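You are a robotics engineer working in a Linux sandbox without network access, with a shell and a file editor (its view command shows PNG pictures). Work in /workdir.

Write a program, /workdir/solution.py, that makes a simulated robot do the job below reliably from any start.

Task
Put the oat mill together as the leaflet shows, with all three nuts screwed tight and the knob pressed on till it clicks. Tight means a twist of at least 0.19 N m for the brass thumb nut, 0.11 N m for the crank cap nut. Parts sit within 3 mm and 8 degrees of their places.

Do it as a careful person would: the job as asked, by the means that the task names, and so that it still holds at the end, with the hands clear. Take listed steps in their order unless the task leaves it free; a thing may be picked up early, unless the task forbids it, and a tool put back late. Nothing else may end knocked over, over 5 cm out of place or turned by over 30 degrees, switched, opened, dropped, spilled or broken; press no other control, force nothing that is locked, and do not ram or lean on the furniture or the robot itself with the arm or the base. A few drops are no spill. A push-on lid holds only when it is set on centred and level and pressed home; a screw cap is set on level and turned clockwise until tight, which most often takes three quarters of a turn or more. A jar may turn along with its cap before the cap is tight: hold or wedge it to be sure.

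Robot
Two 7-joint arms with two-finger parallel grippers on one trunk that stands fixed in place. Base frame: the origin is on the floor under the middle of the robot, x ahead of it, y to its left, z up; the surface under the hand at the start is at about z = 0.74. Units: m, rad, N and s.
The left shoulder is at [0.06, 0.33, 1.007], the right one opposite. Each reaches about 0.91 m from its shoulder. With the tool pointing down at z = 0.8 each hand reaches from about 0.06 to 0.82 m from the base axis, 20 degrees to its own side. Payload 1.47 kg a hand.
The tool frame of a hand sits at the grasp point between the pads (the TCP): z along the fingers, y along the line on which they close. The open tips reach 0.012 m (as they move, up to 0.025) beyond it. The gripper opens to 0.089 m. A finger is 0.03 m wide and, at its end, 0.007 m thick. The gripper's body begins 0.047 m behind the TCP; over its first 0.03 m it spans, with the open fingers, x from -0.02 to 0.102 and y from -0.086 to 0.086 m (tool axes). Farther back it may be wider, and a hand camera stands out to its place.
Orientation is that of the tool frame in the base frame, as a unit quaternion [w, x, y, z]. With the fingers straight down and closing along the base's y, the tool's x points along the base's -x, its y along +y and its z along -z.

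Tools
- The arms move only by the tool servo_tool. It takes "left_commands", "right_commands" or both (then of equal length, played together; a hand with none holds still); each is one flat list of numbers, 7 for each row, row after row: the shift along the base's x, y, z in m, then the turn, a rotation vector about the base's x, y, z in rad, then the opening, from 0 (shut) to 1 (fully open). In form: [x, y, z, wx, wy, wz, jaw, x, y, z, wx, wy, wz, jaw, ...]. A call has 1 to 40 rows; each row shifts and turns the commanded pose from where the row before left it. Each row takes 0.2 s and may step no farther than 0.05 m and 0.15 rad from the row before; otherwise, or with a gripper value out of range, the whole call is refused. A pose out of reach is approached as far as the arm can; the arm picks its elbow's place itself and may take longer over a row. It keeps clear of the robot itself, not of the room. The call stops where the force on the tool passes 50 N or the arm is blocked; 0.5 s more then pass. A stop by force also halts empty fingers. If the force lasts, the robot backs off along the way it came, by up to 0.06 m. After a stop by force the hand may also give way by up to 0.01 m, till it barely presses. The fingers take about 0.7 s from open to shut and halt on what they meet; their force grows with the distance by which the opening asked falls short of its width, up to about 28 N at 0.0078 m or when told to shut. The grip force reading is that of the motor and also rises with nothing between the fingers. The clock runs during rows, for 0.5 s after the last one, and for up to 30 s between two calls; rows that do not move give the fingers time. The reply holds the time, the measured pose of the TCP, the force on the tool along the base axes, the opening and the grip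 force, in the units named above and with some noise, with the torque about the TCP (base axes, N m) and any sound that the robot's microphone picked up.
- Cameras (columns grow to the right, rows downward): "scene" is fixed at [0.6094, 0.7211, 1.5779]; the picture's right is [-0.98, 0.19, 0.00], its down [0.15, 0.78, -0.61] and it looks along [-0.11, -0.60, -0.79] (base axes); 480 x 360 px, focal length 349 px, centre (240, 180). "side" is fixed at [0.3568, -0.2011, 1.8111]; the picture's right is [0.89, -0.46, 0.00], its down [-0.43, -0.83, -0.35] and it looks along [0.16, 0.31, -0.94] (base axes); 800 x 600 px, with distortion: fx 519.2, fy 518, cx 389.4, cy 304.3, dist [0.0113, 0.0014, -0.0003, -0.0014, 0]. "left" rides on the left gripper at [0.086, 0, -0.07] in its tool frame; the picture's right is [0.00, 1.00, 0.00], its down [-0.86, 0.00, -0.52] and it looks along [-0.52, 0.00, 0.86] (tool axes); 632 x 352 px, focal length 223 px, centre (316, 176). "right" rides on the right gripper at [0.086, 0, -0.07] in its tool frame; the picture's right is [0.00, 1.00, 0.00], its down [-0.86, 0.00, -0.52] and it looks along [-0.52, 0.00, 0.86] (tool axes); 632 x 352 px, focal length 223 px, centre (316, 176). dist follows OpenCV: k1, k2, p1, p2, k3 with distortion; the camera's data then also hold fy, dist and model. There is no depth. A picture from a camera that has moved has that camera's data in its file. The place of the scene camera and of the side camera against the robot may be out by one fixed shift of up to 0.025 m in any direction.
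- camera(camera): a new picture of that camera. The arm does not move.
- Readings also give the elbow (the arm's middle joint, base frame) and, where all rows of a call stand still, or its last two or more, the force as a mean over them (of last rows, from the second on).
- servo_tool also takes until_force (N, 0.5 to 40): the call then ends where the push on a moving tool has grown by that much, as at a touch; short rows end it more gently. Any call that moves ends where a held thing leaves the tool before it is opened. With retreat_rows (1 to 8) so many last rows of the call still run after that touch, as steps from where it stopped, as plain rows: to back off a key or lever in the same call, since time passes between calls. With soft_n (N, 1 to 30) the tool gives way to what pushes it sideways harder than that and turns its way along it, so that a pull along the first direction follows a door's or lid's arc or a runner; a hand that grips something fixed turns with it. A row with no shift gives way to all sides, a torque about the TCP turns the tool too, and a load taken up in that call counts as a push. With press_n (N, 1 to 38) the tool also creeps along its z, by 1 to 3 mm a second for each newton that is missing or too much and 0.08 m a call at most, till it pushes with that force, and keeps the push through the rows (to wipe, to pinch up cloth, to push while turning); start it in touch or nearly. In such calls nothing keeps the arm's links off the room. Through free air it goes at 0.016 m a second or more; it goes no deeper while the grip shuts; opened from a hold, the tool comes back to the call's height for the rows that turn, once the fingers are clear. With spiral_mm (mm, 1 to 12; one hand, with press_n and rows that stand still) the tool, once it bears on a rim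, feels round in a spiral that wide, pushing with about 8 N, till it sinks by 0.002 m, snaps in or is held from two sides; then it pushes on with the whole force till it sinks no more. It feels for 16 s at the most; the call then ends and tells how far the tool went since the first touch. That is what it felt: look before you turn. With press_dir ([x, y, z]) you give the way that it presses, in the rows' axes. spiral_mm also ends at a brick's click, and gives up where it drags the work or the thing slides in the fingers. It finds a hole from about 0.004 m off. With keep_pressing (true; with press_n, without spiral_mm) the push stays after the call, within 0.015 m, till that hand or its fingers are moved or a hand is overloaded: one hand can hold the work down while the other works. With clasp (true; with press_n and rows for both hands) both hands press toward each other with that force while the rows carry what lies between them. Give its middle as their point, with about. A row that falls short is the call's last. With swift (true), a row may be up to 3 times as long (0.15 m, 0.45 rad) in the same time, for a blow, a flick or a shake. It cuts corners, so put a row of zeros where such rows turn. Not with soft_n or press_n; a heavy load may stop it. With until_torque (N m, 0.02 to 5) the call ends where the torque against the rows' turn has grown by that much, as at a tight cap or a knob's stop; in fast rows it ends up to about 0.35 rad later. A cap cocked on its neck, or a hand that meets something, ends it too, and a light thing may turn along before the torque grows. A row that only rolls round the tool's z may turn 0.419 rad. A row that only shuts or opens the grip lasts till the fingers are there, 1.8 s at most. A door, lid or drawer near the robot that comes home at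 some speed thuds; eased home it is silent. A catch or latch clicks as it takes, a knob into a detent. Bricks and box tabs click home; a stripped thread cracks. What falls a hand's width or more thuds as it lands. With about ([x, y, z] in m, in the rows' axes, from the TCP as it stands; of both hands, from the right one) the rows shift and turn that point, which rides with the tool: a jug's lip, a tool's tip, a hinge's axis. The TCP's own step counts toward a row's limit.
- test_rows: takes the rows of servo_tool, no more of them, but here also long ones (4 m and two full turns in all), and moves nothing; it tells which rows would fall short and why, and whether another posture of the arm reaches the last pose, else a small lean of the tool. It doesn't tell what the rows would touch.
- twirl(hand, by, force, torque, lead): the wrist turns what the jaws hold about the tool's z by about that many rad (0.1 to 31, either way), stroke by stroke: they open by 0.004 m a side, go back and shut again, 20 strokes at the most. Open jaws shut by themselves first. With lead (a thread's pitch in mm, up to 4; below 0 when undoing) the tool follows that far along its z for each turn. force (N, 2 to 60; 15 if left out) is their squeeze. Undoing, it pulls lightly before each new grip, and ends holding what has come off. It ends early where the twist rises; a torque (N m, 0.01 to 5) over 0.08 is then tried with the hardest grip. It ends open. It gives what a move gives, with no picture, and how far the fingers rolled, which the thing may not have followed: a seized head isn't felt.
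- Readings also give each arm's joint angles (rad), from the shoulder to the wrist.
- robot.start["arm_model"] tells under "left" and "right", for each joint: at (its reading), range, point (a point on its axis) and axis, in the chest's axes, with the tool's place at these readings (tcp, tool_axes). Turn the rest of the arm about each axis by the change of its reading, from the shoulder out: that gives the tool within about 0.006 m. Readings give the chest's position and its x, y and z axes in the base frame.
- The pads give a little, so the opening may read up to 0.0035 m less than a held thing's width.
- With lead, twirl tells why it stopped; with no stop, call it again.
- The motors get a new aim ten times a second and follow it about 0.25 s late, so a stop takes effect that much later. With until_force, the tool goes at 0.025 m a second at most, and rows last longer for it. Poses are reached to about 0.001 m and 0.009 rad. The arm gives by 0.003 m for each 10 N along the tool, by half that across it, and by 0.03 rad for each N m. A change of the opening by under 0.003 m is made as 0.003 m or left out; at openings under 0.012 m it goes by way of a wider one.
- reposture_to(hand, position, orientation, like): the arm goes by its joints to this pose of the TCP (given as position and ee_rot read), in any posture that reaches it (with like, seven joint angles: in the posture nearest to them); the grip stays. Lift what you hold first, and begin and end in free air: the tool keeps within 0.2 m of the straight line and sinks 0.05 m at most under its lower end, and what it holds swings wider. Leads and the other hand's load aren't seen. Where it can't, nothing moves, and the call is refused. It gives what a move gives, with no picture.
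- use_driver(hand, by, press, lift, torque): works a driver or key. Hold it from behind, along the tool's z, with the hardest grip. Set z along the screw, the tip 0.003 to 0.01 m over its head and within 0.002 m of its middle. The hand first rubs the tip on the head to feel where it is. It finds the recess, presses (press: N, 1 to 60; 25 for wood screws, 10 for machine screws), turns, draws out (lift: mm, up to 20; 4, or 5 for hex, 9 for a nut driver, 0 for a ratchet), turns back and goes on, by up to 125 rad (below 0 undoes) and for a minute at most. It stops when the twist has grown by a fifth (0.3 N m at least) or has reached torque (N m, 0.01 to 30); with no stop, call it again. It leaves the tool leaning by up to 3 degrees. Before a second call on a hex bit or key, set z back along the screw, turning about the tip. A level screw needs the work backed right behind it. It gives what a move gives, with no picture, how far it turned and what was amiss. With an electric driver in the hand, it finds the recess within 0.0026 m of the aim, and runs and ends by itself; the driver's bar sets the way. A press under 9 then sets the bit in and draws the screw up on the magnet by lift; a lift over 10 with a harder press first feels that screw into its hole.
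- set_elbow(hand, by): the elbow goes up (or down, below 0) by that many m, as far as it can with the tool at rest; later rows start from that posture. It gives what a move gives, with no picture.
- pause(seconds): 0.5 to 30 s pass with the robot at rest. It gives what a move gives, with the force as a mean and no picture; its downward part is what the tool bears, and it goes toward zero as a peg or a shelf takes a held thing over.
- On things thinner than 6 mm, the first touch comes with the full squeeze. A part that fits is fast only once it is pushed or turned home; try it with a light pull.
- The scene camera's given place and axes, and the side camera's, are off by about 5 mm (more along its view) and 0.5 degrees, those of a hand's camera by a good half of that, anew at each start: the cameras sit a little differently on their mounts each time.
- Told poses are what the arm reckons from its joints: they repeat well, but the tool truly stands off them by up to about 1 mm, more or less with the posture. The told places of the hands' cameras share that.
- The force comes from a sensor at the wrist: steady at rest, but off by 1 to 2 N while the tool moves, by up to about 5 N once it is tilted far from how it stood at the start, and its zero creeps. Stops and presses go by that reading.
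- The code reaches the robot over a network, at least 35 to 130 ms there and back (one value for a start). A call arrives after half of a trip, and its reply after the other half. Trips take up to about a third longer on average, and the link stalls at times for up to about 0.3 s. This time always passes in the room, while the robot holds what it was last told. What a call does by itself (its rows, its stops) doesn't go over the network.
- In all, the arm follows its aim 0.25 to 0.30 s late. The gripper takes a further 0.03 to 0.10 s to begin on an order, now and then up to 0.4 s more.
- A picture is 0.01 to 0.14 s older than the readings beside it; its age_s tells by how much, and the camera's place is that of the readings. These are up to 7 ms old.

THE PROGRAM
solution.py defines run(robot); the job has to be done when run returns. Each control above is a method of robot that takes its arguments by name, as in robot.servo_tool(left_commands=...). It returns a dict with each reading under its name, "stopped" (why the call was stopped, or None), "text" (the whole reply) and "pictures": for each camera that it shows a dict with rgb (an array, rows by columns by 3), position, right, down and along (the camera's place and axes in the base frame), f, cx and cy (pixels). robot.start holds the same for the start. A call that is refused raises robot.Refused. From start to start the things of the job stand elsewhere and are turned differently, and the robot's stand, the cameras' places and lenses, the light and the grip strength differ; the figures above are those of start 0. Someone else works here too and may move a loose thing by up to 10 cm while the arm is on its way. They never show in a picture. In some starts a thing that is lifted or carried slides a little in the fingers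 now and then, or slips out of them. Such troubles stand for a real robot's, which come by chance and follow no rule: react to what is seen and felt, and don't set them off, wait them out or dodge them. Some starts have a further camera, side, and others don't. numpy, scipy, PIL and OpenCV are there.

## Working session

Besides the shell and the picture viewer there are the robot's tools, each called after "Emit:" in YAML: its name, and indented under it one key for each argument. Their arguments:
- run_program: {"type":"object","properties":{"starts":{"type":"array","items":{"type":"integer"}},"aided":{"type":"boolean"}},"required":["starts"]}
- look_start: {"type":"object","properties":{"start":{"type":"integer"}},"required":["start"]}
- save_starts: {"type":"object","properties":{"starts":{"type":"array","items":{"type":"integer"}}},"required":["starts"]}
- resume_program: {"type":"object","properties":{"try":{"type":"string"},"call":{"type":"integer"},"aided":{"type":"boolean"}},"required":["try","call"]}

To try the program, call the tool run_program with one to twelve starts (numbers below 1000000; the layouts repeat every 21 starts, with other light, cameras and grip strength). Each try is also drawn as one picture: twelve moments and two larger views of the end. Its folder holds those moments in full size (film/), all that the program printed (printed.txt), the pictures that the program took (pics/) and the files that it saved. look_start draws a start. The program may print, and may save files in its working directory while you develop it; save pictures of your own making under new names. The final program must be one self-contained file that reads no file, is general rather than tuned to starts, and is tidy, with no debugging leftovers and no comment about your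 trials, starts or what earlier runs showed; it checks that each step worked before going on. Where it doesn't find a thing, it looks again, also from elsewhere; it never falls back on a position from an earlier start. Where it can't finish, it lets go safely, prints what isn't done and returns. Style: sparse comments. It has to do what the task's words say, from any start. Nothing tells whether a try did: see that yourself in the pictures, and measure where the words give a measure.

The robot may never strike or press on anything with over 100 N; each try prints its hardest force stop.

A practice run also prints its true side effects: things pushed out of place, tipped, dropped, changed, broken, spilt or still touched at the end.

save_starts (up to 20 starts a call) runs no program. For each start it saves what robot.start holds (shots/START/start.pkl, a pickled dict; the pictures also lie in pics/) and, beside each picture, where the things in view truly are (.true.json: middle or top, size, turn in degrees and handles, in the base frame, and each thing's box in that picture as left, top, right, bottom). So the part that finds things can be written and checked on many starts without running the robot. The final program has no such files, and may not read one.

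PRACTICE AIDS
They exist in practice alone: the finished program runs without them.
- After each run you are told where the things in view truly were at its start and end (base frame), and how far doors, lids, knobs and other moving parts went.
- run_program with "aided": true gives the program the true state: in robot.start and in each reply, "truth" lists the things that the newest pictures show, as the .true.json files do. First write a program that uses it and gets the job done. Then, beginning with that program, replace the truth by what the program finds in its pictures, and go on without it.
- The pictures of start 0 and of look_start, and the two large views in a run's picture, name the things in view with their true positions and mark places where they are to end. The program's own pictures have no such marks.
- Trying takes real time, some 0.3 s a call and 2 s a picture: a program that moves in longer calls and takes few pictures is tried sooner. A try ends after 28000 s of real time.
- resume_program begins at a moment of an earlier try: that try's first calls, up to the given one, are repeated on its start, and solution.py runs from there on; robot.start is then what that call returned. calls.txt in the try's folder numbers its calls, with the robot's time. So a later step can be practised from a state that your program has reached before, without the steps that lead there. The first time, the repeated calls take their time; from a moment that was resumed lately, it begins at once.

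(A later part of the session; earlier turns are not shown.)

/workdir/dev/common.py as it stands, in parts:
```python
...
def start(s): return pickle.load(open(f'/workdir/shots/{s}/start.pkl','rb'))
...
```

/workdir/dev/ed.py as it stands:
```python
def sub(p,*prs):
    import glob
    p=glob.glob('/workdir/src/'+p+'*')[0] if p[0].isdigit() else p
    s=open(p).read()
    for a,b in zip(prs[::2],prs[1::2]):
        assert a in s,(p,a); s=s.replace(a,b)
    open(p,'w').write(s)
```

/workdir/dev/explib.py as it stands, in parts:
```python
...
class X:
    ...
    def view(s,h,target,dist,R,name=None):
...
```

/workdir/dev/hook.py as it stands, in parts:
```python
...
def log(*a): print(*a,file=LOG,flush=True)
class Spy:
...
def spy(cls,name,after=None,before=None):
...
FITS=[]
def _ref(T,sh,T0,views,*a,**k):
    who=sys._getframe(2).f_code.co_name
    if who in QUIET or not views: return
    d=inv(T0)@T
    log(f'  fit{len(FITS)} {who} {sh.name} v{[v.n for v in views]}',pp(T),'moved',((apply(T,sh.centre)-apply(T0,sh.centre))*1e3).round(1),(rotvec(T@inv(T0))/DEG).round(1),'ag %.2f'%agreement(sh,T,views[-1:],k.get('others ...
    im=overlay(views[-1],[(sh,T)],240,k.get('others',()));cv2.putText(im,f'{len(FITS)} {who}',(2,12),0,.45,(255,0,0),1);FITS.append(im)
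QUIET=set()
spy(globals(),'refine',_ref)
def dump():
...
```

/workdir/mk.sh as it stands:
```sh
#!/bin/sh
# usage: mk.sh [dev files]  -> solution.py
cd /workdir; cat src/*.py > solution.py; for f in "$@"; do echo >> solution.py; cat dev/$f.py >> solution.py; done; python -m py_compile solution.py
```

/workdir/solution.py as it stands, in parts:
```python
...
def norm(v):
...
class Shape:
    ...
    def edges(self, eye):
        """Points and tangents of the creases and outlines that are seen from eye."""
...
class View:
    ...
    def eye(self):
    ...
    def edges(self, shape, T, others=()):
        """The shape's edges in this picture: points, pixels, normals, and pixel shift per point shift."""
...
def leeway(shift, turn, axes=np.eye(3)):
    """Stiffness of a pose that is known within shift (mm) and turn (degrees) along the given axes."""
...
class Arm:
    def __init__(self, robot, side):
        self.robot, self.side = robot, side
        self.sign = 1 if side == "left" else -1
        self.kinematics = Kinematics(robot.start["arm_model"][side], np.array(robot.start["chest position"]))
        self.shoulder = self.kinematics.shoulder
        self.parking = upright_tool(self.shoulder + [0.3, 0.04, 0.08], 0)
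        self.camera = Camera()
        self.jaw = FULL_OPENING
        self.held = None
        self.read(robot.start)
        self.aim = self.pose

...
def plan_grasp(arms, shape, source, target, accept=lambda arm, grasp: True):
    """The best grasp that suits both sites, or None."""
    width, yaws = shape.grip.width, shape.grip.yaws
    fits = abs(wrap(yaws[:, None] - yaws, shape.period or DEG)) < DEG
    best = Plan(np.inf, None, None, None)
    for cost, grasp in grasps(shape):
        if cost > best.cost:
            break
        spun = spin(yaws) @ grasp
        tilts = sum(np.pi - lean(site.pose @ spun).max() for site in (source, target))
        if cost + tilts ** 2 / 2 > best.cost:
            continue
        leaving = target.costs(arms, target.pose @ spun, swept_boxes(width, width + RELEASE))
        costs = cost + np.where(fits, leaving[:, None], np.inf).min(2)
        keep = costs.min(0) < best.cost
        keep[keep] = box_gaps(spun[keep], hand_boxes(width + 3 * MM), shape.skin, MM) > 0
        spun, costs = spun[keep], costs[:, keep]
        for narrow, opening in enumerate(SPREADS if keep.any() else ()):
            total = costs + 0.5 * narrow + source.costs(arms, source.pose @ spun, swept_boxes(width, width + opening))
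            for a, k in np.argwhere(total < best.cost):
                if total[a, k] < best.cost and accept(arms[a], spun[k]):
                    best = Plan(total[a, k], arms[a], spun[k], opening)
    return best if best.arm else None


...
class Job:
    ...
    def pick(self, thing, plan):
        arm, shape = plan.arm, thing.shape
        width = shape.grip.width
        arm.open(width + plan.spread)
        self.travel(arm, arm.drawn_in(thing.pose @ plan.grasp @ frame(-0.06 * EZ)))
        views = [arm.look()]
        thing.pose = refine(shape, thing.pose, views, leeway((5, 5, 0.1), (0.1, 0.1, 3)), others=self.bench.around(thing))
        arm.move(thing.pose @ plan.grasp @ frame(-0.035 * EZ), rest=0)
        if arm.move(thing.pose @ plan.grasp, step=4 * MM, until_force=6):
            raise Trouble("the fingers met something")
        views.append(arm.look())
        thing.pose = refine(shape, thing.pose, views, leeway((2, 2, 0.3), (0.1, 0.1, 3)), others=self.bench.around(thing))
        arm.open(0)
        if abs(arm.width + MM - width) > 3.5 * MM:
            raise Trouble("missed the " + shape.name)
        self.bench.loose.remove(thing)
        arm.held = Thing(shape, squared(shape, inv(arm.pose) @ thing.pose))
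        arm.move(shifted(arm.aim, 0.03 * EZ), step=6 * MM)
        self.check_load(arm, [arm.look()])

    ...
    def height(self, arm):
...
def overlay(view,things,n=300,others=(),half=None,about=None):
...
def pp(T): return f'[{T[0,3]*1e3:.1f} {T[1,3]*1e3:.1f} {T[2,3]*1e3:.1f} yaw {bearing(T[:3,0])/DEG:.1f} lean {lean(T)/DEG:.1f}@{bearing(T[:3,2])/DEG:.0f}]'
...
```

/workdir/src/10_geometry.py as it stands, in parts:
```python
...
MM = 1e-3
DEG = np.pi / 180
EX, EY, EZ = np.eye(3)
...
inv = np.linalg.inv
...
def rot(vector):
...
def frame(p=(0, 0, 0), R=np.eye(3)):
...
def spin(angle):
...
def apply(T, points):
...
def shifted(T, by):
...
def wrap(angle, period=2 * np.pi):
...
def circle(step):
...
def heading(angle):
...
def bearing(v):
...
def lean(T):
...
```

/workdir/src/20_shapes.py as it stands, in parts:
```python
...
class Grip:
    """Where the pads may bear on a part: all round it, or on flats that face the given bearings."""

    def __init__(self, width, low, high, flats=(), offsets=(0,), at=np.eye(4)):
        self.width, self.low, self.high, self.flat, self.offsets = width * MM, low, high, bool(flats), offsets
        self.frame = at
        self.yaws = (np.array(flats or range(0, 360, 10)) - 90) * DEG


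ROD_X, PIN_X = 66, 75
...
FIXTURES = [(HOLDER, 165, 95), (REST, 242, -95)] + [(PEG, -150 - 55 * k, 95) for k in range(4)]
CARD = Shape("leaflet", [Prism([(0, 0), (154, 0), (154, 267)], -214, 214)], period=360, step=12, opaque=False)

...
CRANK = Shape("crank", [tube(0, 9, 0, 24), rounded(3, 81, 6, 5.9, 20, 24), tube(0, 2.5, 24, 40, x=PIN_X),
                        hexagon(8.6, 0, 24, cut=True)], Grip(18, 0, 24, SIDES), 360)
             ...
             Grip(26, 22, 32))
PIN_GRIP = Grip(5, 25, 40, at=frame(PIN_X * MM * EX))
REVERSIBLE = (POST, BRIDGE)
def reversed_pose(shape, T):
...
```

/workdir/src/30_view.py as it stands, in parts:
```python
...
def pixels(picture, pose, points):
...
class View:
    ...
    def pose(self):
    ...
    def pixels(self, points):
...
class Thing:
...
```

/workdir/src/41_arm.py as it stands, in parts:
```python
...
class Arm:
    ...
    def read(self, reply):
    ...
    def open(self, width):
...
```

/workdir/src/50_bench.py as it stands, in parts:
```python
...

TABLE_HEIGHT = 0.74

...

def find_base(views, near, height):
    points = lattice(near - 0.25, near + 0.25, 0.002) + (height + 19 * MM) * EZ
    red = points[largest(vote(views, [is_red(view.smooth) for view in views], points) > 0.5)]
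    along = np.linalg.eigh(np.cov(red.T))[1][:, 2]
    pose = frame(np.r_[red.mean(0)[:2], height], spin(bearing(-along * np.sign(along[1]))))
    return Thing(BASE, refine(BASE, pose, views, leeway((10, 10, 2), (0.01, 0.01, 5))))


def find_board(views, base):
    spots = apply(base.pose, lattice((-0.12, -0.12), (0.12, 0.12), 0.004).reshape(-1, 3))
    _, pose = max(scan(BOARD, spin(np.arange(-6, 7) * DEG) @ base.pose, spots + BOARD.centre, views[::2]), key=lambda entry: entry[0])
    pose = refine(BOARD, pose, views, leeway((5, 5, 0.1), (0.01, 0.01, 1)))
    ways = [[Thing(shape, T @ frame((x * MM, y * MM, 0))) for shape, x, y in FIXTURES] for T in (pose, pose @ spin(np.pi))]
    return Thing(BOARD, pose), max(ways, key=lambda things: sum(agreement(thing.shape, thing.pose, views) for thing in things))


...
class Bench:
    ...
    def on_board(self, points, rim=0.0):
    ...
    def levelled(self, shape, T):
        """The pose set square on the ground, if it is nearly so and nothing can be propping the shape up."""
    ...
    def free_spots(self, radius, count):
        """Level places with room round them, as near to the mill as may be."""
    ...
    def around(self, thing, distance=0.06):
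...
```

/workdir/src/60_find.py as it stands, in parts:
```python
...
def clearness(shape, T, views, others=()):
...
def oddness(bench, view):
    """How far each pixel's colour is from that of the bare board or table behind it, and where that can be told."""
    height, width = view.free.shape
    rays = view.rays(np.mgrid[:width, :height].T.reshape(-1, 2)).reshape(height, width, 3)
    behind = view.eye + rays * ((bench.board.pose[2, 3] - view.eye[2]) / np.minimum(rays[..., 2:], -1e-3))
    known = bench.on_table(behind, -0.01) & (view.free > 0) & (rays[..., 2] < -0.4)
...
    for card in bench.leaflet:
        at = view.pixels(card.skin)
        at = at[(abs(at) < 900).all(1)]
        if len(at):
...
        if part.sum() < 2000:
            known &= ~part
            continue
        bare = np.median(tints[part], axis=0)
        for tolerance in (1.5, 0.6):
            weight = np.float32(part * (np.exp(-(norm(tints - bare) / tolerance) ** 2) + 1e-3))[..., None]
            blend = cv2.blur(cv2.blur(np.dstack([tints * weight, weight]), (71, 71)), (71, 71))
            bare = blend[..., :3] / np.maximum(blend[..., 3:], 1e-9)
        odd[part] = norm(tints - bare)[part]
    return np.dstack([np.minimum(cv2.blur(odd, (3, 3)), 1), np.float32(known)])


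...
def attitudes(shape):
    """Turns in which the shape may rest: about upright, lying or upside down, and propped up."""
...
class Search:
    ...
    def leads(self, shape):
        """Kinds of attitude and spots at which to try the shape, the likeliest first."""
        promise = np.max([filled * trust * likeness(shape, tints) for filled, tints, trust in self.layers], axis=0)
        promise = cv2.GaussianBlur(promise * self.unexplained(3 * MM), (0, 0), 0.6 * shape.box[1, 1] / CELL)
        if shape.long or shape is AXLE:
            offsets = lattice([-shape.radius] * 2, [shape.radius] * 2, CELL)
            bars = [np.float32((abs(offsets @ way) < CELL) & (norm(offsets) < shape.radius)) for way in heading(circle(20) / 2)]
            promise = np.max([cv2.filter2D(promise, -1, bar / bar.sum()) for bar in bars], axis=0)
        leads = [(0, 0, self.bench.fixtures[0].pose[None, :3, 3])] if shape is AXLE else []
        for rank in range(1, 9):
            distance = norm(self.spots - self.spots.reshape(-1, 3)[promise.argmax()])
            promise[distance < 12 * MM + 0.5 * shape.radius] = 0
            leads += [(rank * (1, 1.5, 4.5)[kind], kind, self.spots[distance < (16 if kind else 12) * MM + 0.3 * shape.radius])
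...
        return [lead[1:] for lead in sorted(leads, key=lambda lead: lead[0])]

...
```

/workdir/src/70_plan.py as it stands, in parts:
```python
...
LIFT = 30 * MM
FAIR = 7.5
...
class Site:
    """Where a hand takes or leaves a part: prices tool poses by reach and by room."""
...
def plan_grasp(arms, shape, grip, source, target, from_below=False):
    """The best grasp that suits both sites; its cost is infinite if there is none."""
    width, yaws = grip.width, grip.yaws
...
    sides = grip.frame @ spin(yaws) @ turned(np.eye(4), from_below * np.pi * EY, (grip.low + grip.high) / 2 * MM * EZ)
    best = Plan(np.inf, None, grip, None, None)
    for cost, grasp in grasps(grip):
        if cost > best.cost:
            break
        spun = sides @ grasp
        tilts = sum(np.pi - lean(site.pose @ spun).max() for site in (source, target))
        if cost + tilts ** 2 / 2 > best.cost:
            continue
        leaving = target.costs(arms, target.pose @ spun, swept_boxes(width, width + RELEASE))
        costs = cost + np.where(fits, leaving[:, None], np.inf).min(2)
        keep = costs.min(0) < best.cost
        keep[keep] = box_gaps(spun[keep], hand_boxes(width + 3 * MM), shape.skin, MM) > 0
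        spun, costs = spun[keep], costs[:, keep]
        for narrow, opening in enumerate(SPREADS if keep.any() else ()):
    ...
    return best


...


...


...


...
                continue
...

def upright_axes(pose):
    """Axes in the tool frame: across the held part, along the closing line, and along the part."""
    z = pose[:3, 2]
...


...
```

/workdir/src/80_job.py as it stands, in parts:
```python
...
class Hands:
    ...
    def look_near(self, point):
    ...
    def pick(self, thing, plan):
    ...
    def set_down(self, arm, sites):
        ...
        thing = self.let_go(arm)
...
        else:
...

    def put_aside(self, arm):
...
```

View /workdir/v/a.png

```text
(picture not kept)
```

```bash
cd /workdir/dev && cat > q.py <<'E'
from ed import sub
sub('60','''    for card in bench.leaflet:
        at = view.pixels(card.skin)
        at = at[(abs(at) < 900).all(1)]
        if len(at):
            known &= cv2.fillConvexPoly(np.ones_like(view.free), cv2.convexHull(np.int32(at)), 0) > 0
    tints, odd = bench.tints(view) * np.float32([12, 3.5, 10]), np.zeros((height, width), np.float32)
    for part in (known & bench.on_board(behind), known & ~bench.on_board(behind)):
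''','''    level = known.copy()
    for card in bench.leaflet:
        at = view.pixels(card.skin)
        at = at[(abs(at) < 900).all(1)]
        if len(at):
            level &= cv2.fillConvexPoly(np.ones_like(view.free), cv2.convexHull(np.int32(at)), 0) > 0
    tints = bench.tints(view) * np.float32([12, 3.5, 10])
    odd = np.maximum(0.5 - tints[..., 1], 0.25)
    for part in (level & bench.on_board(behind), level & ~bench.on_board(behind)):
''','''            spots = self.spots[distance < 12 * MM + 0.3 * shape.radius]
''','','(rank * (1, 1.5, 4.5)[kind], kind, spots) for kind in range(len(attitudes(shape)))]','''(rank * (1, 1.5, 4.5)[kind], kind, self.spots[distance < (16 if kind else 12) * MM + 0.3 * shape.radius])
                      for kind in range(len(attitudes(shape)))]''')
sub('20','offsets=(0,), x=0):','offsets=(0,), at=np.eye(4)):','frame(x * MM * EX)','at','Grip(5, 25, 40, x=PIN_X)','Grip(5, 25, 40, at=frame(PIN_X * MM * EX))',
'-214, 214)], period=360, step=12)','-214, 214)], period=360, step=12, opaque=False)')
s=open('/workdir/src/70_plan.py').read()
a=s.index('def resting_sites');b=s.index('def upright_axes')
s=s[:a]+'''def rough_grips(thing):
    """Grips across the thing's middle as it lies; good enough to move it to a better place."""
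    ways = heading(circle(5)[:36])
    points = thing.skin - thing.centre
    along, across = points @ ways.T, points @ np.cross(EZ, ways).T
    low, high = (pick(np.where(abs(across) < 0.016, along, np.nan), axis=0) for pick in (np.nanmin, np.nanmax))
    axis = thing.pose[:3, 0 if thing.shape.long else 2]
    for k in round(bearing(axis) / DEG / 5) + np.array([0, 18]):
        width, middle = (high - low)[k % 36], (high + low)[k % 36] / 2
        if width < 0.075:
            at = frame(thing.centre + middle * ways[k % 36], spin(bearing(ways[k % 36])))
            yield Grip(width / MM, -6, 3, (0, 180), at=inv(thing.pose) @ at)


def rests(shape, lying):
    """Turns in which to set the shape down, upright or on its side."""
    tilt = (90 if lying else 15 if shape is CRANK else 0) * DEG
    return spin(circle(60) if lying else np.arange(0, shape.period or 1, 60 * DEG) + np.pi / 2) @ frame(R=rot(tilt * EY))


def resting_site(bench, thing, spot, turn):
    T = frame(spot, turn) @ frame(-thing.shape.centre)
    return Site(bench, shifted(T, (spot - apply(T, thing.shape.skin).min(0)) * EZ), LIFT, thing)


def plan_fetch(bench, arms, shape, target_without):
    """How to take a loose thing of this shape: the plan, the thing, its pose, and a site if it must be set down first."""
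    sources = [(thing, Site(bench, T, LIFT, thing)) for thing in bench.loose if thing.shape is shape
               for T in (thing.pose, reversed_pose(shape, thing.pose))[:1 + (shape in REVERSIBLE and lean(thing.pose) > 1)]]
    best = min(((plan_grasp(arms, shape, shape.grip, source, target_without(thing)), thing, source.pose, None)
                for thing, source in sources), key=lambda option: option[0].cost)
    for thing, source in sources:
        overturned = lean(source.pose) > 115 * DEG
        grip = PIN_GRIP if shape is CRANK and lean(source.pose) > 1 and not overturned else shape.grip
        moves = [(grip, rests(shape, overturned), overturned)] + [(rough, [source.pose], False) for rough in rough_grips(thing)]
        for grip, turns, from_below in moves:
            if best[0].cost < FAIR or plan_grasp(arms, shape, grip, source, source, from_below).arm is None:
                continue
            for spot in bench.free_spots(shape.radius, 3):
                for site in (resting_site(bench, thing, spot, turn) for turn in turns if best[0].cost >= FAIR):
                    plan = plan_grasp(arms, shape, grip, source, site, from_below)
                    if plan.arm and not from_below:
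                        onward = plan_grasp(arms, shape, shape.grip, site, target_without(thing)).cost
                        plan = plan._replace(cost=(FAIR + max(plan.cost, min(onward, 5 * FAIR))) / 2)
                    if plan.cost < best[0].cost - 0.5:
                        best = plan, thing, source.pose, site
                if best[0].cost < 1.5 * FAIR:
                    break
    return best


'''+s[b:]
open('/workdir/src/70_plan.py','w').write(s)
sub('70','fits = abs(wrap(yaws[:, None] - yaws, shape.period or DEG)) < DEG','fits = abs(wrap(yaws[:, None] - yaws, (shape.period or DEG) if grip is shape.grip else 2 * np.pi)) < DEG')
sub('80','''        self.bench.loose.append(Thing(thing.shape, self.bench.levelled(thing.shape, thing.pose)))
''','''        if lean(thing.pose) < 5 * DEG:
            self.bench.loose.append(Thing(thing.shape, self.bench.levelled(thing.shape, thing.pose)))
        else:
            self.look_near(thing.centre)
''')
E
python q.py;  time python f2.py 18 'range(12)' | grep -v ' ag ' | grep '^ '; timeout 330 python p1.py 18 '[7,3,5,6,11]'
```

```text
   3 spacer post 4 [(0, 1.11), (0, 1.03), (0, 1.12), (0, 1.04), (0, 1.07)]
   5 spacer post 4 [(0, 0.99), (0, 1.03), (0, 0.99), (0, 0.98), (0, 1.08)]
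   6 thumb nut 2 [(0, 1.43), (0, 0.88), (1, 0.89), (0, 0.88), (1, 0.89), (2, 0.88), (1, 0.84), (0, 0.86)]
   6 spacer post 4 [(0, 1.18), (0, 1.06), (0, 1.07), (1, 0.76), (1, 0.73), (0, 1.18), (0, 1.05), (0, 1.06), (0, 1.06), (0, 1.17)]
   6 crank 1 [(0, 0.85)]
   MISSED 9 hopper
   9 hopper 0 []
   ERR 9 hopper [486.  80.]
   11 spacer post 4 [(0, 1.03), (0, 1.07), (1, 0.64), (0, 1.12), (0, 1.06), (0, 1.09), (0, 0.99), (1, 0.66), (0, 1.09)]
7 [0.63 0.09] cup 0.7l sie 2.9l pos 1.5r(6s) pos 1.5l dec 3.1l axl 0.8r con 2.1r rin 6.3l(6s) hop 1.4l pos 0.7l pos 0.7l bri 3.4l(10s) nut 3.1r(8s) nut 1.6r cra 8.1l*(73s) nut 4.3r(7s) kno 2.8l
3 [0.63 0.09] cup 0.7l sie 2.9l pos 1.5r(6s) pos 1.5l dec 3.1l axl 0.8r con 2.1r rin 5.8l(6s) hop 1.4l pos 0.7l pos 0.8l bri 22.5l*(41s) nut 3.1r(8s) nut 1.6r cra 4.5r*(82s) nut 4.3r(7s) kno 4.2r
5 [0.68 0.04] cup 0.8l sie 2.9l pos 1.5r(6s) pos 1.5l dec 4.5l axl 0.9r con 2.1r rin 6.4l(5s) hop 1.4l pos 0.7l pos 0.9l bri 3.6l(9s) nut 1.6l nut 1.8r cra 1.0l nut 4.9r(7s) kno 7.4r*(17s)
11 [0.58 0.04] cup 0.7l sie 3.0l pos 1.5l(20s) pos 1.5l(19s) dec 4.2l axl 0.7r con 2.2r rin 6.2l(6s) hop 1.2l pos 0.7l(19s) pos 3.5l(21s) bri 3.0r(7s) nut 1.9r nut 1.7r cra 0.9r nut 2.9r(5s) kno 2.8r
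6 [0.48 0.04] cup 1.3l sie 3.2l pos 1.5l(25s) pos 1.5l(25s) dec 4.4r axl 0.7l con 2.3r rin 6.3l(7s) hop 1.4l pos 0.7l(27s) pos 4.6l(27s) bri 2.4l nut 1.7r nut 4.0r cra 1.3r nut 3.0r(5s) kno 3.2l
real	3m49.007s
user	7m7.566s
sys	0m2.579s
```

```bash
cd /workdir/dev && cat > q.py <<'E'
from ed import sub
sub('60','''    odd = np.maximum(0.5 - tints[..., 1], 0.25)
''','''    odd = np.ones((height, width), np.float32)
    known &= level | (tints[..., 1] < -0.7)
''','range(1, 9)','range(1, 15)','(16, 0.65))','(24, 0.65))')
E
python q.py; python f2.py 18 '[9,6,11,5]' | grep -v ' ag ' | grep -v '^$'
cat > d1.py <<'E'

QUIET|={'match','find_base','find_board','is_gone'}
print=lambda *a: log('PRINT',*a)
T0=time.process_time()
def _plan(r,*a):
    p,th,pose,site=r;log(f'PLAN {th.shape.name} {pp(pose)} cost {p.cost:.1f}',p.arm and p.arm.side,p.arm and f'pitch {180-lean(p.grasp)/DEG:.0f} w {p.grip.width*1e3:.0f}+{p.spread*1e3:.0f}','VIA '+pp(site.pose) if site else '',f'cpu {time.process_time()-T0:.0f}')
spy(globals(),'plan_fetch',_plan)
def _state(J,st):
    log('STEP',J.done,st.shape.name,'call',CALLS[0]);save_state(J)
def save_state(J):
    class Pk(pickle.Pickler):
        def persistent_id(s,o): return o.name if isinstance(o,Shape) else o.__name__ if any(o is c for c in(Thing,Bench,Camera)) else None
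    with open(f'state{CALLS[0]}.pkl','wb') as o: Pk(o).dump((J.bench,J.done,[(a.camera,a.aim,a.jaw,a.held,a.lost) for a in J.arms],J.robot.start['arm_model']))
spy(Job,'fit',before=_state)
def _gone(r,J,th,views):
    others=J.bench.around(th,.15);sh=th.shape
    vs=[v for v in views if norm(v.eye-th.centre)<.45 and len(v.edges(sh,th.pose,others)[0])>.5*len(sh.edges(apply(inv(th.pose),v.eye))[0])]
    if vs:
        T=REF(sh,th.pose,vs,leeway((1,1,.3),.5),(2,1.5,1),others);log('  GONE' if r else '  here',sh.name,sys._getframe(2).f_code.co_name,[v.n for v in vs],'%.2f %.1f'%(clearness(sh,T,vs,others),norm((T-th.pose)[:3,3])*1e3),f'fit{len(FITS)}' if r else '')
        if r: FITS.append(overlay(vs[-1],[(sh,T)],240,others,half=sh.radius*1.5))
spy(Hands,'is_gone',_gone)
def _found(r,S,shapes,rounds): log('FOUND',len(S.views),'views;',[(k[0].name,k[1],round(float(v[0]),2)) for k,v in S.tried.items() if v[0]>.5] if len(shapes)<5 else '',[(t.shape.name,pp(t.pose)) for t in S.bench.loose if t.shape in shapes])
spy(Search,'find',_found)
spy(Job,'sink',lambda r,J,a,h,e,*x: log(f'  sunk {a.held.shape.name} {J.height(a.load):.1f} for {h}'))
spy(Hands,'check_load',lambda r,J,a,*x: r and log(f'  SLID {a.held.shape.name} {r*1e3:.0f}'))
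spy(globals(),'probes',lambda r,k: log('  PROBING'))
_run=run
def run(robot):
    try: _run(Spy(robot))
    except Exception: log(traceback.format_exc())
    log('END cpu',time.process_time()-T0,'calls',CALLS[0]);dump()
E
sed -i 's/^QUIET=set()/QUIET=set();REF=refine/' hook.py; cd ..; sed -i 's/^TABLE_HEIGHT = 0.74/TABLE_HEIGHT = 0.74\nMIDDLE_OF_REACH = (0.55, 0)/' src/50_bench.py; ./mk.sh draw hook d1; python -m pyflakes solution.py 2>&1 | head
```

```text
782 9 29 22
810 11 37 43
820 6 67 61
   MISSED 11 spacer post
   11 spacer post 3 [(0, 1.03), (0, 1.07), (1, 0.64), (0, 1.12), (0, 1.06), (0, 1.09)]
562 5 35 30
   5 spacer post 4 [(0, 0.99), (0, 1.03), (0, 0.99), (0, 0.98), (0, 1.08)]
   6 thumb nut 2 [(0, 1.43), (0, 0.88), (1, 0.89), (0, 0.88), (1, 0.89), (2, 0.88), (1, 0.84), (0, 0.86)]
   6 spacer post 4 [(0, 1.18), (0, 1.06), (0, 1.07), (1, 0.76), (1, 0.74), (0, 1.18)]
   6 crank 1 [(0, 0.85)]
python3.13: No module named pyflakes
```

Emit:
run_program:
  starts: [22,23,29]

```text
start 22: the program crashed; ended at 4 s after 1 calls; force stops 0; side effects: none; picture: runs/020_start22/film.png
truly, at the start (base frame, m): flour cup middle [0.733, 0.047, 0.767], turned 136.0 degrees; flour sieve middle [0.761, 0.294, 0.754], turned 21.0 degrees; spacer post middle [0.835, 0.24, 0.768], turned -75.0 degrees; spacer post middle [0.477, 0.234, 0.777], turned -101.0 degrees; spacer post middle [0.682, 0.25, 0.777], turned -90.0 degrees; spacer post middle [0.554, 0.243, 0.777], turned -110.0 degrees; burr deck middle [0.469, 0.085, 0.759], turned 89.0 degrees; mill axle middle [0.682, -0.175, 0.806], turned -90.0 degrees; cone burr middle [0.723, -0.076, 0.763], turned -88.0 degrees; ring burr middle [0.645, 0.146, 0.76], turned -177.0 degrees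; mill hopper middle [0.476, 0.342, 0.77], turned 7.0 degrees; mill bridge middle [0.399, -0.017, 0.746], turned 88.0 degrees; mill crank middle [0.522, -0.247, 0.761], turned -101.0 degrees; brass thumb nut middle [0.558, -0.162, 0.757], turned -105.0 degrees; brass thumb nut middle [0.861, -0.269, 0.748], turned 17.0 degrees; crank cap nut middle [0.592, -0.315, 0.758], turned -90.0 degrees
truly, at the end (base frame, m): flour cup middle [0.733, 0.047, 0.767], turned 136.0 degrees; flour sieve middle [0.761, 0.294, 0.754], turned 21.0 degrees; spacer post middle [0.835, 0.24, 0.768], turned -75.0 degrees; spacer post middle [0.477, 0.234, 0.777], turned -101.0 degrees; spacer post middle [0.682, 0.25, 0.777], turned -90.0 degrees; spacer post middle [0.554, 0.243, 0.777], turned -110.0 degrees; burr deck middle [0.469, 0.085, 0.759], turned 89.0 degrees; mill axle middle [0.682, -0.175, 0.806], turned -90.0 degrees; cone burr middle [0.723, -0.076, 0.763], turned -88.0 degrees; ring burr middle [0.645, 0.146, 0.76], turned -177.0 degrees; mill hopper middle [0.476, 0.342, 0.77], turned 7.0 degrees; mill bridge middle [0.399, -0.017, 0.746], turned 88.0 degrees; mill crank middle [0.522, -0.247, 0.761], turned -101.0 degrees; brass thumb nut middle [0.558, -0.162, 0.757], turned -105.0 degrees; brass thumb nut middle [0.861, -0.269, 0.748], turned 17.0 degrees; crank cap nut middle [0.592, -0.315, 0.758], turned -90.0 degrees
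Traceback (most recent call last):
  File "solution.py", line 1914, in run
    try: _run(Spy(robot))
         ~~~~^^^^^^^^^^^^
  File "solution.py", line 1816, in run
    persist(job.survey, 2)
    ~~~~~~~^^^^^^^^^^^^^^^
  File "solution.py", line 1807, in persist
    return action()
  File "solution.py", line 1437, in survey
    arm.reposture(arm.parking)
    ~~~~~~~~~~~~~^^^^^^^^^^^^^
  File "solution.py", line 800, in reposture
    stopped = self.call("reposture_to", hand=self.side, position=T[:3, 3].tolist(), orientation=quaternion.tolist(),
  File "solution.py", line 723, in call
    reply = getattr(self.robot, control)(**arguments)
  File "solution.py", line 1858, in f
    log(f"  #{CALLS[0]} {r['t']:.0f}s {h[0]} {n[:5]}",*([len(rows),(rows[:,:3].sum(0)*1e3).round(1)] if len(rows) else []),o or '','->',(np.array(r[h+'_position'])*1e3).round(1),'F',np.round(r.get(h+'_mean force',r[h+'_contact_force']),1),'w%.1f'%(r[h+'_width']*1e3),ex or '',more or '')
    ~~~^^^^^^^^^^^^^^^^^^^^^^^^^^^^^^^^^^^^^^^^^^^^^^^^^^^^^^^^^^^^^^^^^^^^^^^^^^^^^^^^^^^^^^^^^^^^^^^^^^^^^^^^^^^^^^^^^^^^^^^^^^^^^^^^^^^^^^^^^^^^^^^^^^^^^^^^^^^^^^^^^^^^^^^^^^^^^^^^^^^^^^^^^^^^^^^^^^^^^^^^^^^^^^^^^^^^^^^^^^^^^^^^^^^^^^^^^^^^^^^^^^^^^^^^^^^^^^^^^^^^^^^^^^^^^^^^^^^^^^^^
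  File "solution.py", line 1844, in log
    def log(*a): print(*a,file=LOG,flush=True)
                 ~~~~~^^^^^^^^^^^^^^^^^^^^^^^^
TypeError: <lambda>() got an unexpected keyword argument 'file'

During handling of the above exception, another exception occurred:

Traceback (most recent call last):
  File "solution.py", line 1915, in run
    except Exception: log(traceback.format_exc())
                      ~~~^^^^^^^^^^^^^^^^^^^^^^^^
  File "solution.py", line 1844, in log
    def log(*a): print(*a,file=LOG,flush=True)
                 ~~~~~^^^^^^^^^^^^^^^^^^^^^^^^
TypeError: <lambda>() got an unexpected keyword argument 'file'

start 23: the program crashed; ended at 4 s after 1 calls; force stops 0; side effects: none; picture: runs/020_start23/film.png
truly, at the start (base frame, m): flour cup middle [0.573, 0.127, 0.767], turned 62.0 degrees; flour sieve middle [0.767, 0.225, 0.754], turned -21.0 degrees; spacer post middle [0.795, 0.333, 0.768], turned 123.0 degrees; spacer post middle [0.634, 0.115, 0.777], turned -147.0 degrees; spacer post middle [0.682, 0.2, 0.777], turned -90.0 degrees; spacer post middle [0.41, 0.063, 0.768], turned -121.0 degrees; burr deck middle [0.525, -0.06, 0.759], turned -90.0 degrees; mill axle middle [0.682, -0.225, 0.806], turned -90.0 degrees; cone burr middle [0.796, -0.36, 0.754], turned -140.0 degrees; ring burr middle [0.452, 0.145, 0.76], turned 157.0 degrees; mill hopper middle [0.617, 0.294, 0.77], turned 30.0 degrees; mill bridge middle [0.453, -0.06, 0.755], turned -90.0 degrees; mill crank middle [0.604, -0.426, 0.757], turned -162.0 degrees; brass thumb nut middle [0.457, -0.222, 0.757], turned 122.0 degrees; brass thumb nut middle [0.743, -0.074, 0.757], turned 77.0 degrees; crank cap nut middle [0.592, -0.365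, 0.758], turned -90.0 degrees
truly, at the end (base frame, m): flour cup middle [0.573, 0.127, 0.767], turned 62.0 degrees; flour sieve middle [0.767, 0.225, 0.754], turned -21.0 degrees; spacer post middle [0.795, 0.333, 0.768], turned 123.0 degrees; spacer post middle [0.634, 0.115, 0.777], turned -147.0 degrees; spacer post middle [0.682, 0.2, 0.777], turned -90.0 degrees; spacer post middle [0.41, 0.063, 0.768], turned -121.0 degrees; burr deck middle [0.525, -0.06, 0.759], turned -90.0 degrees; mill axle middle [0.682, -0.225, 0.806], turned -90.0 degrees; cone burr middle [0.796, -0.36, 0.754], turned -140.0 degrees; ring burr middle [0.452, 0.145, 0.76], turned 157.0 degrees; mill hopper middle [0.617, 0.294, 0.77], turned 30.0 degrees; mill bridge middle [0.453, -0.06, 0.755], turned -90.0 degrees; mill crank middle [0.604, -0.426, 0.757], turned -162.0 degrees; brass thumb nut middle [0.457, -0.222, 0.757], turned 122.0 degrees; brass thumb nut middle [0.743, -0.074, 0.757], turned 77.0 degrees; crank cap nut middle [0.592, -0.365, 0.758], turned -90.0 degrees
Traceback (most recent call last):
  File "solution.py", line 1914, in run
    try: _run(Spy(robot))
         ~~~~^^^^^^^^^^^^
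  File "solution.py", line 1816, in run
    persist(job.survey, 2)
    ~~~~~~~^^^^^^^^^^^^^^^
  File "solution.py", line 1807, in persist
    return action()
  File "solution.py", line 1437, in survey
    arm.reposture(arm.parking)
    ~~~~~~~~~~~~~^^^^^^^^^^^^^
  File "solution.py", line 800, in reposture
    stopped = self.call("reposture_to", hand=self.side, position=T[:3, 3].tolist(), orientation=quaternion.tolist(),
  File "solution.py", line 723, in call
    reply = getattr(self.robot, control)(**arguments)
  File "solution.py", line 1858, in f
    log(f"  #{CALLS[0]} {r['t']:.0f}s {h[0]} {n[:5]}",*([len(rows),(rows[:,:3].sum(0)*1e3).round(1)] if len(rows) else []),o or '','->',(np.array(r[h+'_position'])*1e3).round(1),'F',np.round(r.get(h+'_mean force',r[h+'_contact_force']),1),'w%.1f'%(r[h+'_width']*1e3),ex or '',more or '')
    ~~~^^^^^^^^^^^^^^^^^^^^^^^^^^^^^^^^^^^^^^^^^^^^^^^^^^^^^^^^^^^^^^^^^^^^^^^^^^^^^^^^^^^^^^^^^^^^^^^^^^^^^^^^^^^^^^^^^^^^^^^^^^^^^^^^^^^^^^^^^^^^^^^^^^^^^^^^^^^^^^^^^^^^^^^^^^^^^^^^^^^^^^^^^^^^^^^^^^^^^^^^^^^^^^^^^^^^^^^^^^^^^^^^^^^^^^^^^^^^^^^^^^^^^^^^^^^^^^^^^^^^^^^^^^^^^^^^^^^^^^^^
  File "solution.py", line 1844, in log
    def log(*a): print(*a,file=LOG,flush=True)
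                 ~~~~~^^^^^^^^^^^^^^^^^^^^^^^^
TypeError: <lambda>() got an unexpected keyword argument 'file'

During handling of the above exception, another exception occurred:

Traceback (most recent call last):
  File "solution.py", line 1915, in run
    except Exception: log(traceback.format_exc())
                      ~~~^^^^^^^^^^^^^^^^^^^^^^^^
  File "solution.py", line 1844, in log
    def log(*a): print(*a,file=LOG,flush=True)
                 ~~~~~^^^^^^^^^^^^^^^^^^^^^^^^
TypeError: <lambda>() got an unexpected keyword argument 'file'

start 29: the program crashed; ended at 4 s after 1 calls; force stops 0; side effects: none; picture: runs/020_start29/film.png
truly, at the start (base frame, m): flour cup middle [0.411, 0.132, 0.764], turned -176.0 degrees; flour sieve middle [0.544, 0.407, 0.756], turned 45.0 degrees; spacer post middle [0.552, -0.083, 0.777], turned 173.0 degrees; spacer post middle [0.433, 0.38, 0.777], turned 6.0 degrees; spacer post middle [0.682, 0.3, 0.777], turned -90.0 degrees; spacer post middle [0.404, 0.293, 0.768], turned -55.0 degrees; burr deck middle [0.525, 0.04, 0.759], turned -90.0 degrees; mill axle middle [0.682, -0.125, 0.806], turned -90.0 degrees; cone burr middle [0.724, -0.067, 0.763], turned 135.0 degrees; ring burr middle [0.732, 0.108, 0.76], turned 45.0 degrees; mill hopper middle [0.489, 0.287, 0.77], turned -32.0 degrees; mill bridge middle [0.434, -0.035, 0.755], turned -90.0 degrees; mill crank middle [0.447, -0.247, 0.767], turned 58.0 degrees; brass thumb nut middle [0.588, -0.389, 0.748], turned 31.0 degrees; brass thumb nut middle [0.409, -0.164, 0.748], turned -79.0 degrees; crank cap nut middle [0.592, -0.265, 0.758], turned -90.0 degrees
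truly, at the end (base frame, m): flour cup middle [0.411, 0.132, 0.764], turned -176.0 degrees; flour sieve middle [0.544, 0.407, 0.756], turned 45.0 degrees; spacer post middle [0.552, -0.083, 0.777], turned 173.0 degrees; spacer post middle [0.433, 0.38, 0.777], turned 6.0 degrees; spacer post middle [0.682, 0.3, 0.777], turned -90.0 degrees; spacer post middle [0.404, 0.293, 0.768], turned -55.0 degrees; burr deck middle [0.525, 0.04, 0.759], turned -90.0 degrees; mill axle middle [0.682, -0.125, 0.806], turned -90.0 degrees; cone burr middle [0.724, -0.067, 0.763], turned 135.0 degrees; ring burr middle [0.732, 0.108, 0.76], turned 45.0 degrees; mill hopper middle [0.489, 0.287, 0.77], turned -32.0 degrees; mill bridge middle [0.434, -0.035, 0.755], turned -90.0 degrees; mill crank middle [0.447, -0.247, 0.767], turned 58.0 degrees; brass thumb nut middle [0.588, -0.389, 0.748], turned 31.0 degrees; brass thumb nut middle [0.409, -0.164, 0.748], turned -79.0 degrees; crank cap nut middle [0.592, -0.265, 0.758], turned -90.0 degrees
Traceback (most recent call last):
  File "solution.py", line 1914, in run
    try: _run(Spy(robot))
         ~~~~^^^^^^^^^^^^
  File "solution.py", line 1816, in run
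    persist(job.survey, 2)
    ~~~~~~~^^^^^^^^^^^^^^^
  File "solution.py", line 1807, in persist
    return action()
  File "solution.py", line 1437, in survey
    arm.reposture(arm.parking)
    ~~~~~~~~~~~~~^^^^^^^^^^^^^
  File "solution.py", line 800, in reposture
    stopped = self.call("reposture_to", hand=self.side, position=T[:3, 3].tolist(), orientation=quaternion.tolist(),
  File "solution.py", line 723, in call
    reply = getattr(self.robot, control)(**arguments)
  File "solution.py", line 1858, in f
    log(f"  #{CALLS[0]} {r['t']:.0f}s {h[0]} {n[:5]}",*([len(rows),(rows[:,:3].sum(0)*1e3).round(1)] if len(rows) else []),o or '','->',(np.array(r[h+'_position'])*1e3).round(1),'F',np.round(r.get(h+'_mean force',r[h+'_contact_force']),1),'w%.1f'%(r[h+'_width']*1e3),ex or '',more or '')
    ~~~^^^^^^^^^^^^^^^^^^^^^^^^^^^^^^^^^^^^^^^^^^^^^^^^^^^^^^^^^^^^^^^^^^^^^^^^^^^^^^^^^^^^^^^^^^^^^^^^^^^^^^^^^^^^^^^^^^^^^^^^^^^^^^^^^^^^^^^^^^^^^^^^^^^^^^^^^^^^^^^^^^^^^^^^^^^^^^^^^^^^^^^^^^^^^^^^^^^^^^^^^^^^^^^^^^^^^^^^^^^^^^^^^^^^^^^^^^^^^^^^^^^^^^^^^^^^^^^^^^^^^^^^^^^^^^^^^^^^^^^^
  File "solution.py", line 1844, in log
    def log(*a): print(*a,file=LOG,flush=True)
                 ~~~~~^^^^^^^^^^^^^^^^^^^^^^^^
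TypeError: <lambda>() got an unexpected keyword argument 'file'

During handling of the above exception, another exception occurred:

Traceback (most recent call last):
  File "solution.py", line 1915, in run
    except Exception: log(traceback.format_exc())
                      ~~~^^^^^^^^^^^^^^^^^^^^^^^^
  File "solution.py", line 1844, in log
    def log(*a): print(*a,file=LOG,flush=True)
                 ~~~~~^^^^^^^^^^^^^^^^^^^^^^^^
TypeError: <lambda>() got an unexpected keyword argument 'file'
```

```bash
cd /workdir && sed -i 's/^def log(\*a): .*/def log(*a): LOG.write(" ".join(map(str,a))+"\\n");LOG.flush()/' dev/hook.py && ./mk.sh draw hook d1; wc -l src/*.py | tail -12; grep -n '^def log' solution.py
```

```text
   60 src/15_hand.py
  215 src/20_shapes.py
  182 src/30_view.py
   66 src/35_calibrate.py
   51 src/40_kin.py
  123 src/41_arm.py
  171 src/50_bench.py
  209 src/60_find.py
  160 src/70_plan.py
  211 src/80_job.py
  265 src/90_mill.py
 1824 total
1844:def log(*a): LOG.write(" ".join(map(str,a))+"\n");LOG.flush()
```

Emit:
run_program:
  starts: [23]

```text
start 23: the program ran to its end; ended at 566 s after 344 calls; force stops 0; side effects: mill ring is still touched; picture: runs/021_start23/film.png
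truly, at the start (base frame, m): flour cup middle [0.573, 0.127, 0.767], turned 62.0 degrees; flour sieve middle [0.767, 0.225, 0.754], turned -21.0 degrees; spacer post middle [0.795, 0.333, 0.768], turned 123.0 degrees; spacer post middle [0.634, 0.115, 0.777], turned -147.0 degrees; spacer post middle [0.682, 0.2, 0.777], turned -90.0 degrees; spacer post middle [0.41, 0.063, 0.768], turned -121.0 degrees; burr deck middle [0.525, -0.06, 0.759], turned -90.0 degrees; mill axle middle [0.682, -0.225, 0.806], turned -90.0 degrees; cone burr middle [0.796, -0.36, 0.754], turned -140.0 degrees; ring burr middle [0.452, 0.145, 0.76], turned 157.0 degrees; mill hopper middle [0.617, 0.294, 0.77], turned 30.0 degrees; mill bridge middle [0.453, -0.06, 0.755], turned -90.0 degrees; mill crank middle [0.604, -0.426, 0.757], turned -162.0 degrees; brass thumb nut middle [0.457, -0.222, 0.757], turned 122.0 degrees; brass thumb nut middle [0.743, -0.074, 0.757], turned 77.0 degrees; crank cap nut middle [0.592, -0.365, 0.758], turned -90.0 degrees
truly, at the end (base frame, m): flour cup middle [0.633, -0.061, 0.787], turned -4.0 degrees; flour sieve middle [0.633, -0.062, 0.809], turned -25.0 degrees; spacer post middle [0.795, 0.333, 0.768], turned 123.0 degrees; spacer post middle [0.632, 0.006, 0.797], turned -42.0 degrees; spacer post middle [0.682, 0.2, 0.777], turned -90.0 degrees; spacer post middle [0.632, -0.126, 0.797], turned 37.0 degrees; burr deck middle [0.633, -0.06, 0.835], turned 90.0 degrees; mill axle middle [0.633, -0.06, 0.882], turned -28.0 degrees; cone burr middle [0.633, -0.06, 0.854], turned -88.0 degrees; ring burr middle [0.452, 0.145, 1.016], turned 157.0 degrees; mill hopper middle [0.617, 0.294, 0.77], turned 30.0 degrees; mill bridge middle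 [0.453, -0.06, 0.755], turned -90.0 degrees; mill crank middle [0.604, -0.426, 0.757], turned -162.0 degrees; brass thumb nut middle [0.457, -0.222, 0.757], turned 122.0 degrees; brass thumb nut middle [0.743, -0.074, 0.757], turned 77.0 degrees; crank cap nut middle [0.592, -0.365, 0.758], turned -90.0 degrees
```

```bash
cd /workdir && f=$(ls -d runs/* | tail -1)/log.txt; echo $f; grep -v '^  [#fh]' $f | cut -c1-200 | tail -70
```

```text
runs/021_start23/log.txt
  sunk flour sieve 53.7 for 59.0
  sunk flour sieve 51.9 for 48.0
STEP 2 spacer post call 148
PLAN spacer post [634.0 114.7 749.0 yaw -90.0 lean 0.0@-176] cost 1.5 left pitch 30 w 18+16  cpu 94
  sunk spacer post 180.3 for 180
  sunk spacer post 153.6 for 153
  sunk spacer post 29.2 for 28.0
  sunk spacer post 20.1 for 17.0
STEP 3 spacer post call 177
PLAN spacer post [410.2 62.7 740.0 yaw -180.0 lean 0.0@175] cost 1.5 left pitch 30 w 18+16  cpu 101
  sunk spacer post 180.4 for 180
  sunk spacer post 152.0 for 153
  sunk spacer post 27.3 for 28.0
  sunk spacer post 20.2 for 17.0
STEP 4 burr deck call 206
PLAN burr deck [525.0 -60.1 749.0 yaw 90.1 lean 0.0@-171] cost 3.9 right pitch 0 w 56+16  cpu 110
  sunk burr deck 180.0 for 180
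  sunk burr deck 153.6 for 153
  sunk burr deck 83.5 for 84.0
  sunk burr deck 76.1 for 73.0
STEP 5 axle call 237
PLAN axle [682.0 -224.7 750.1 yaw -145.6 lean 0.1@161] cost 0.7 right pitch 0 w 8+16  cpu 112
  sunk axle 99.0 for 100
  sunk axle 79.7 for 79.0
  sunk axle 79.7 for 84.0
  sunk axle 77.3 for 73.0
STEP 6 cone burr call 267
PLAN cone burr [777.4 -197.4 753.1 yaw 50.9 lean 57.4@1] cost 7.1 right pitch 90 w 18+7  cpu 121
  GONE cone burr pick [70, 71, 72] -0.08 0.9 fit42
FOUND 6 views; [('cone burr', 0, 1.29)] [('cone burr', '[796.5 -359.3 740.0 yaw -139.8 lean 0.0@125]')]
PRINT Trying again: the cone burr has been moved.
STEP 6 cone burr call 298
PLAN cone burr [796.5 -359.3 740.0 yaw -139.8 lean 0.0@125] cost 2.2 right pitch 25 w 18+16  cpu 127
  sunk cone burr 200.9 for 201
  sunk cone burr 181.4 for 181
  sunk cone burr 181.4 for 190
  sunk cone burr 163.8 for 163
  sunk cone burr 98.6 for 99.0
  sunk cone burr 90.5 for 88.0
STEP 7 ring burr call 330
PLAN ring burr [452.0 144.7 749.0 yaw 157.1 lean 0.0@-117] cost 5.5 left pitch 60 w 44+16  cpu 138
  SLID ring burr 2
PRINT Trying again: the robot refused a move (it found no way there; nothing moved).
STEP 7 ring burr call 344
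Traceback (most recent call last):
  File "solution.py", line 1914, in run
    try: _run(Spy(robot))
         ~~~~^^^^^^^^^^^^
  File "solution.py", line 1818, in run
    persist(functools.partial(job.fit, step), 6)
    ~~~~~~~^^^^^^^^^^^^^^^^^^^^^^^^^^^^^^^^^^^^^
  File "solution.py", line 1807, in persist
    return action()
  File "solution.py", line 1865, in w
    r=f(*a,**k)
  File "solution.py", line 1784, in fit
    self.recover(step)
    ~~~~~~~~~~~~^^^^^^
  File "solution.py", line 1778, in recover
    self.put_aside(arm)
    ~~~~~~~~~~~~~~^^^^^
  File "solution.py", line 1558, in put_aside
    upright, lying = (resting_sites(self.bench, arm.held, side) for side in (False, True))
    ^^^^^^^^^^^^^^
  File "solution.py", line 1558, in <genexpr>
    upright, lying = (resting_sites(self.bench, arm.held, side) for side in (False, True))
                      ^^^^^^^^^^^^^
NameError: name 'resting_sites' is not defined. Did you mean: 'resting_site'?

END cpu 138.288053343 calls 344
```

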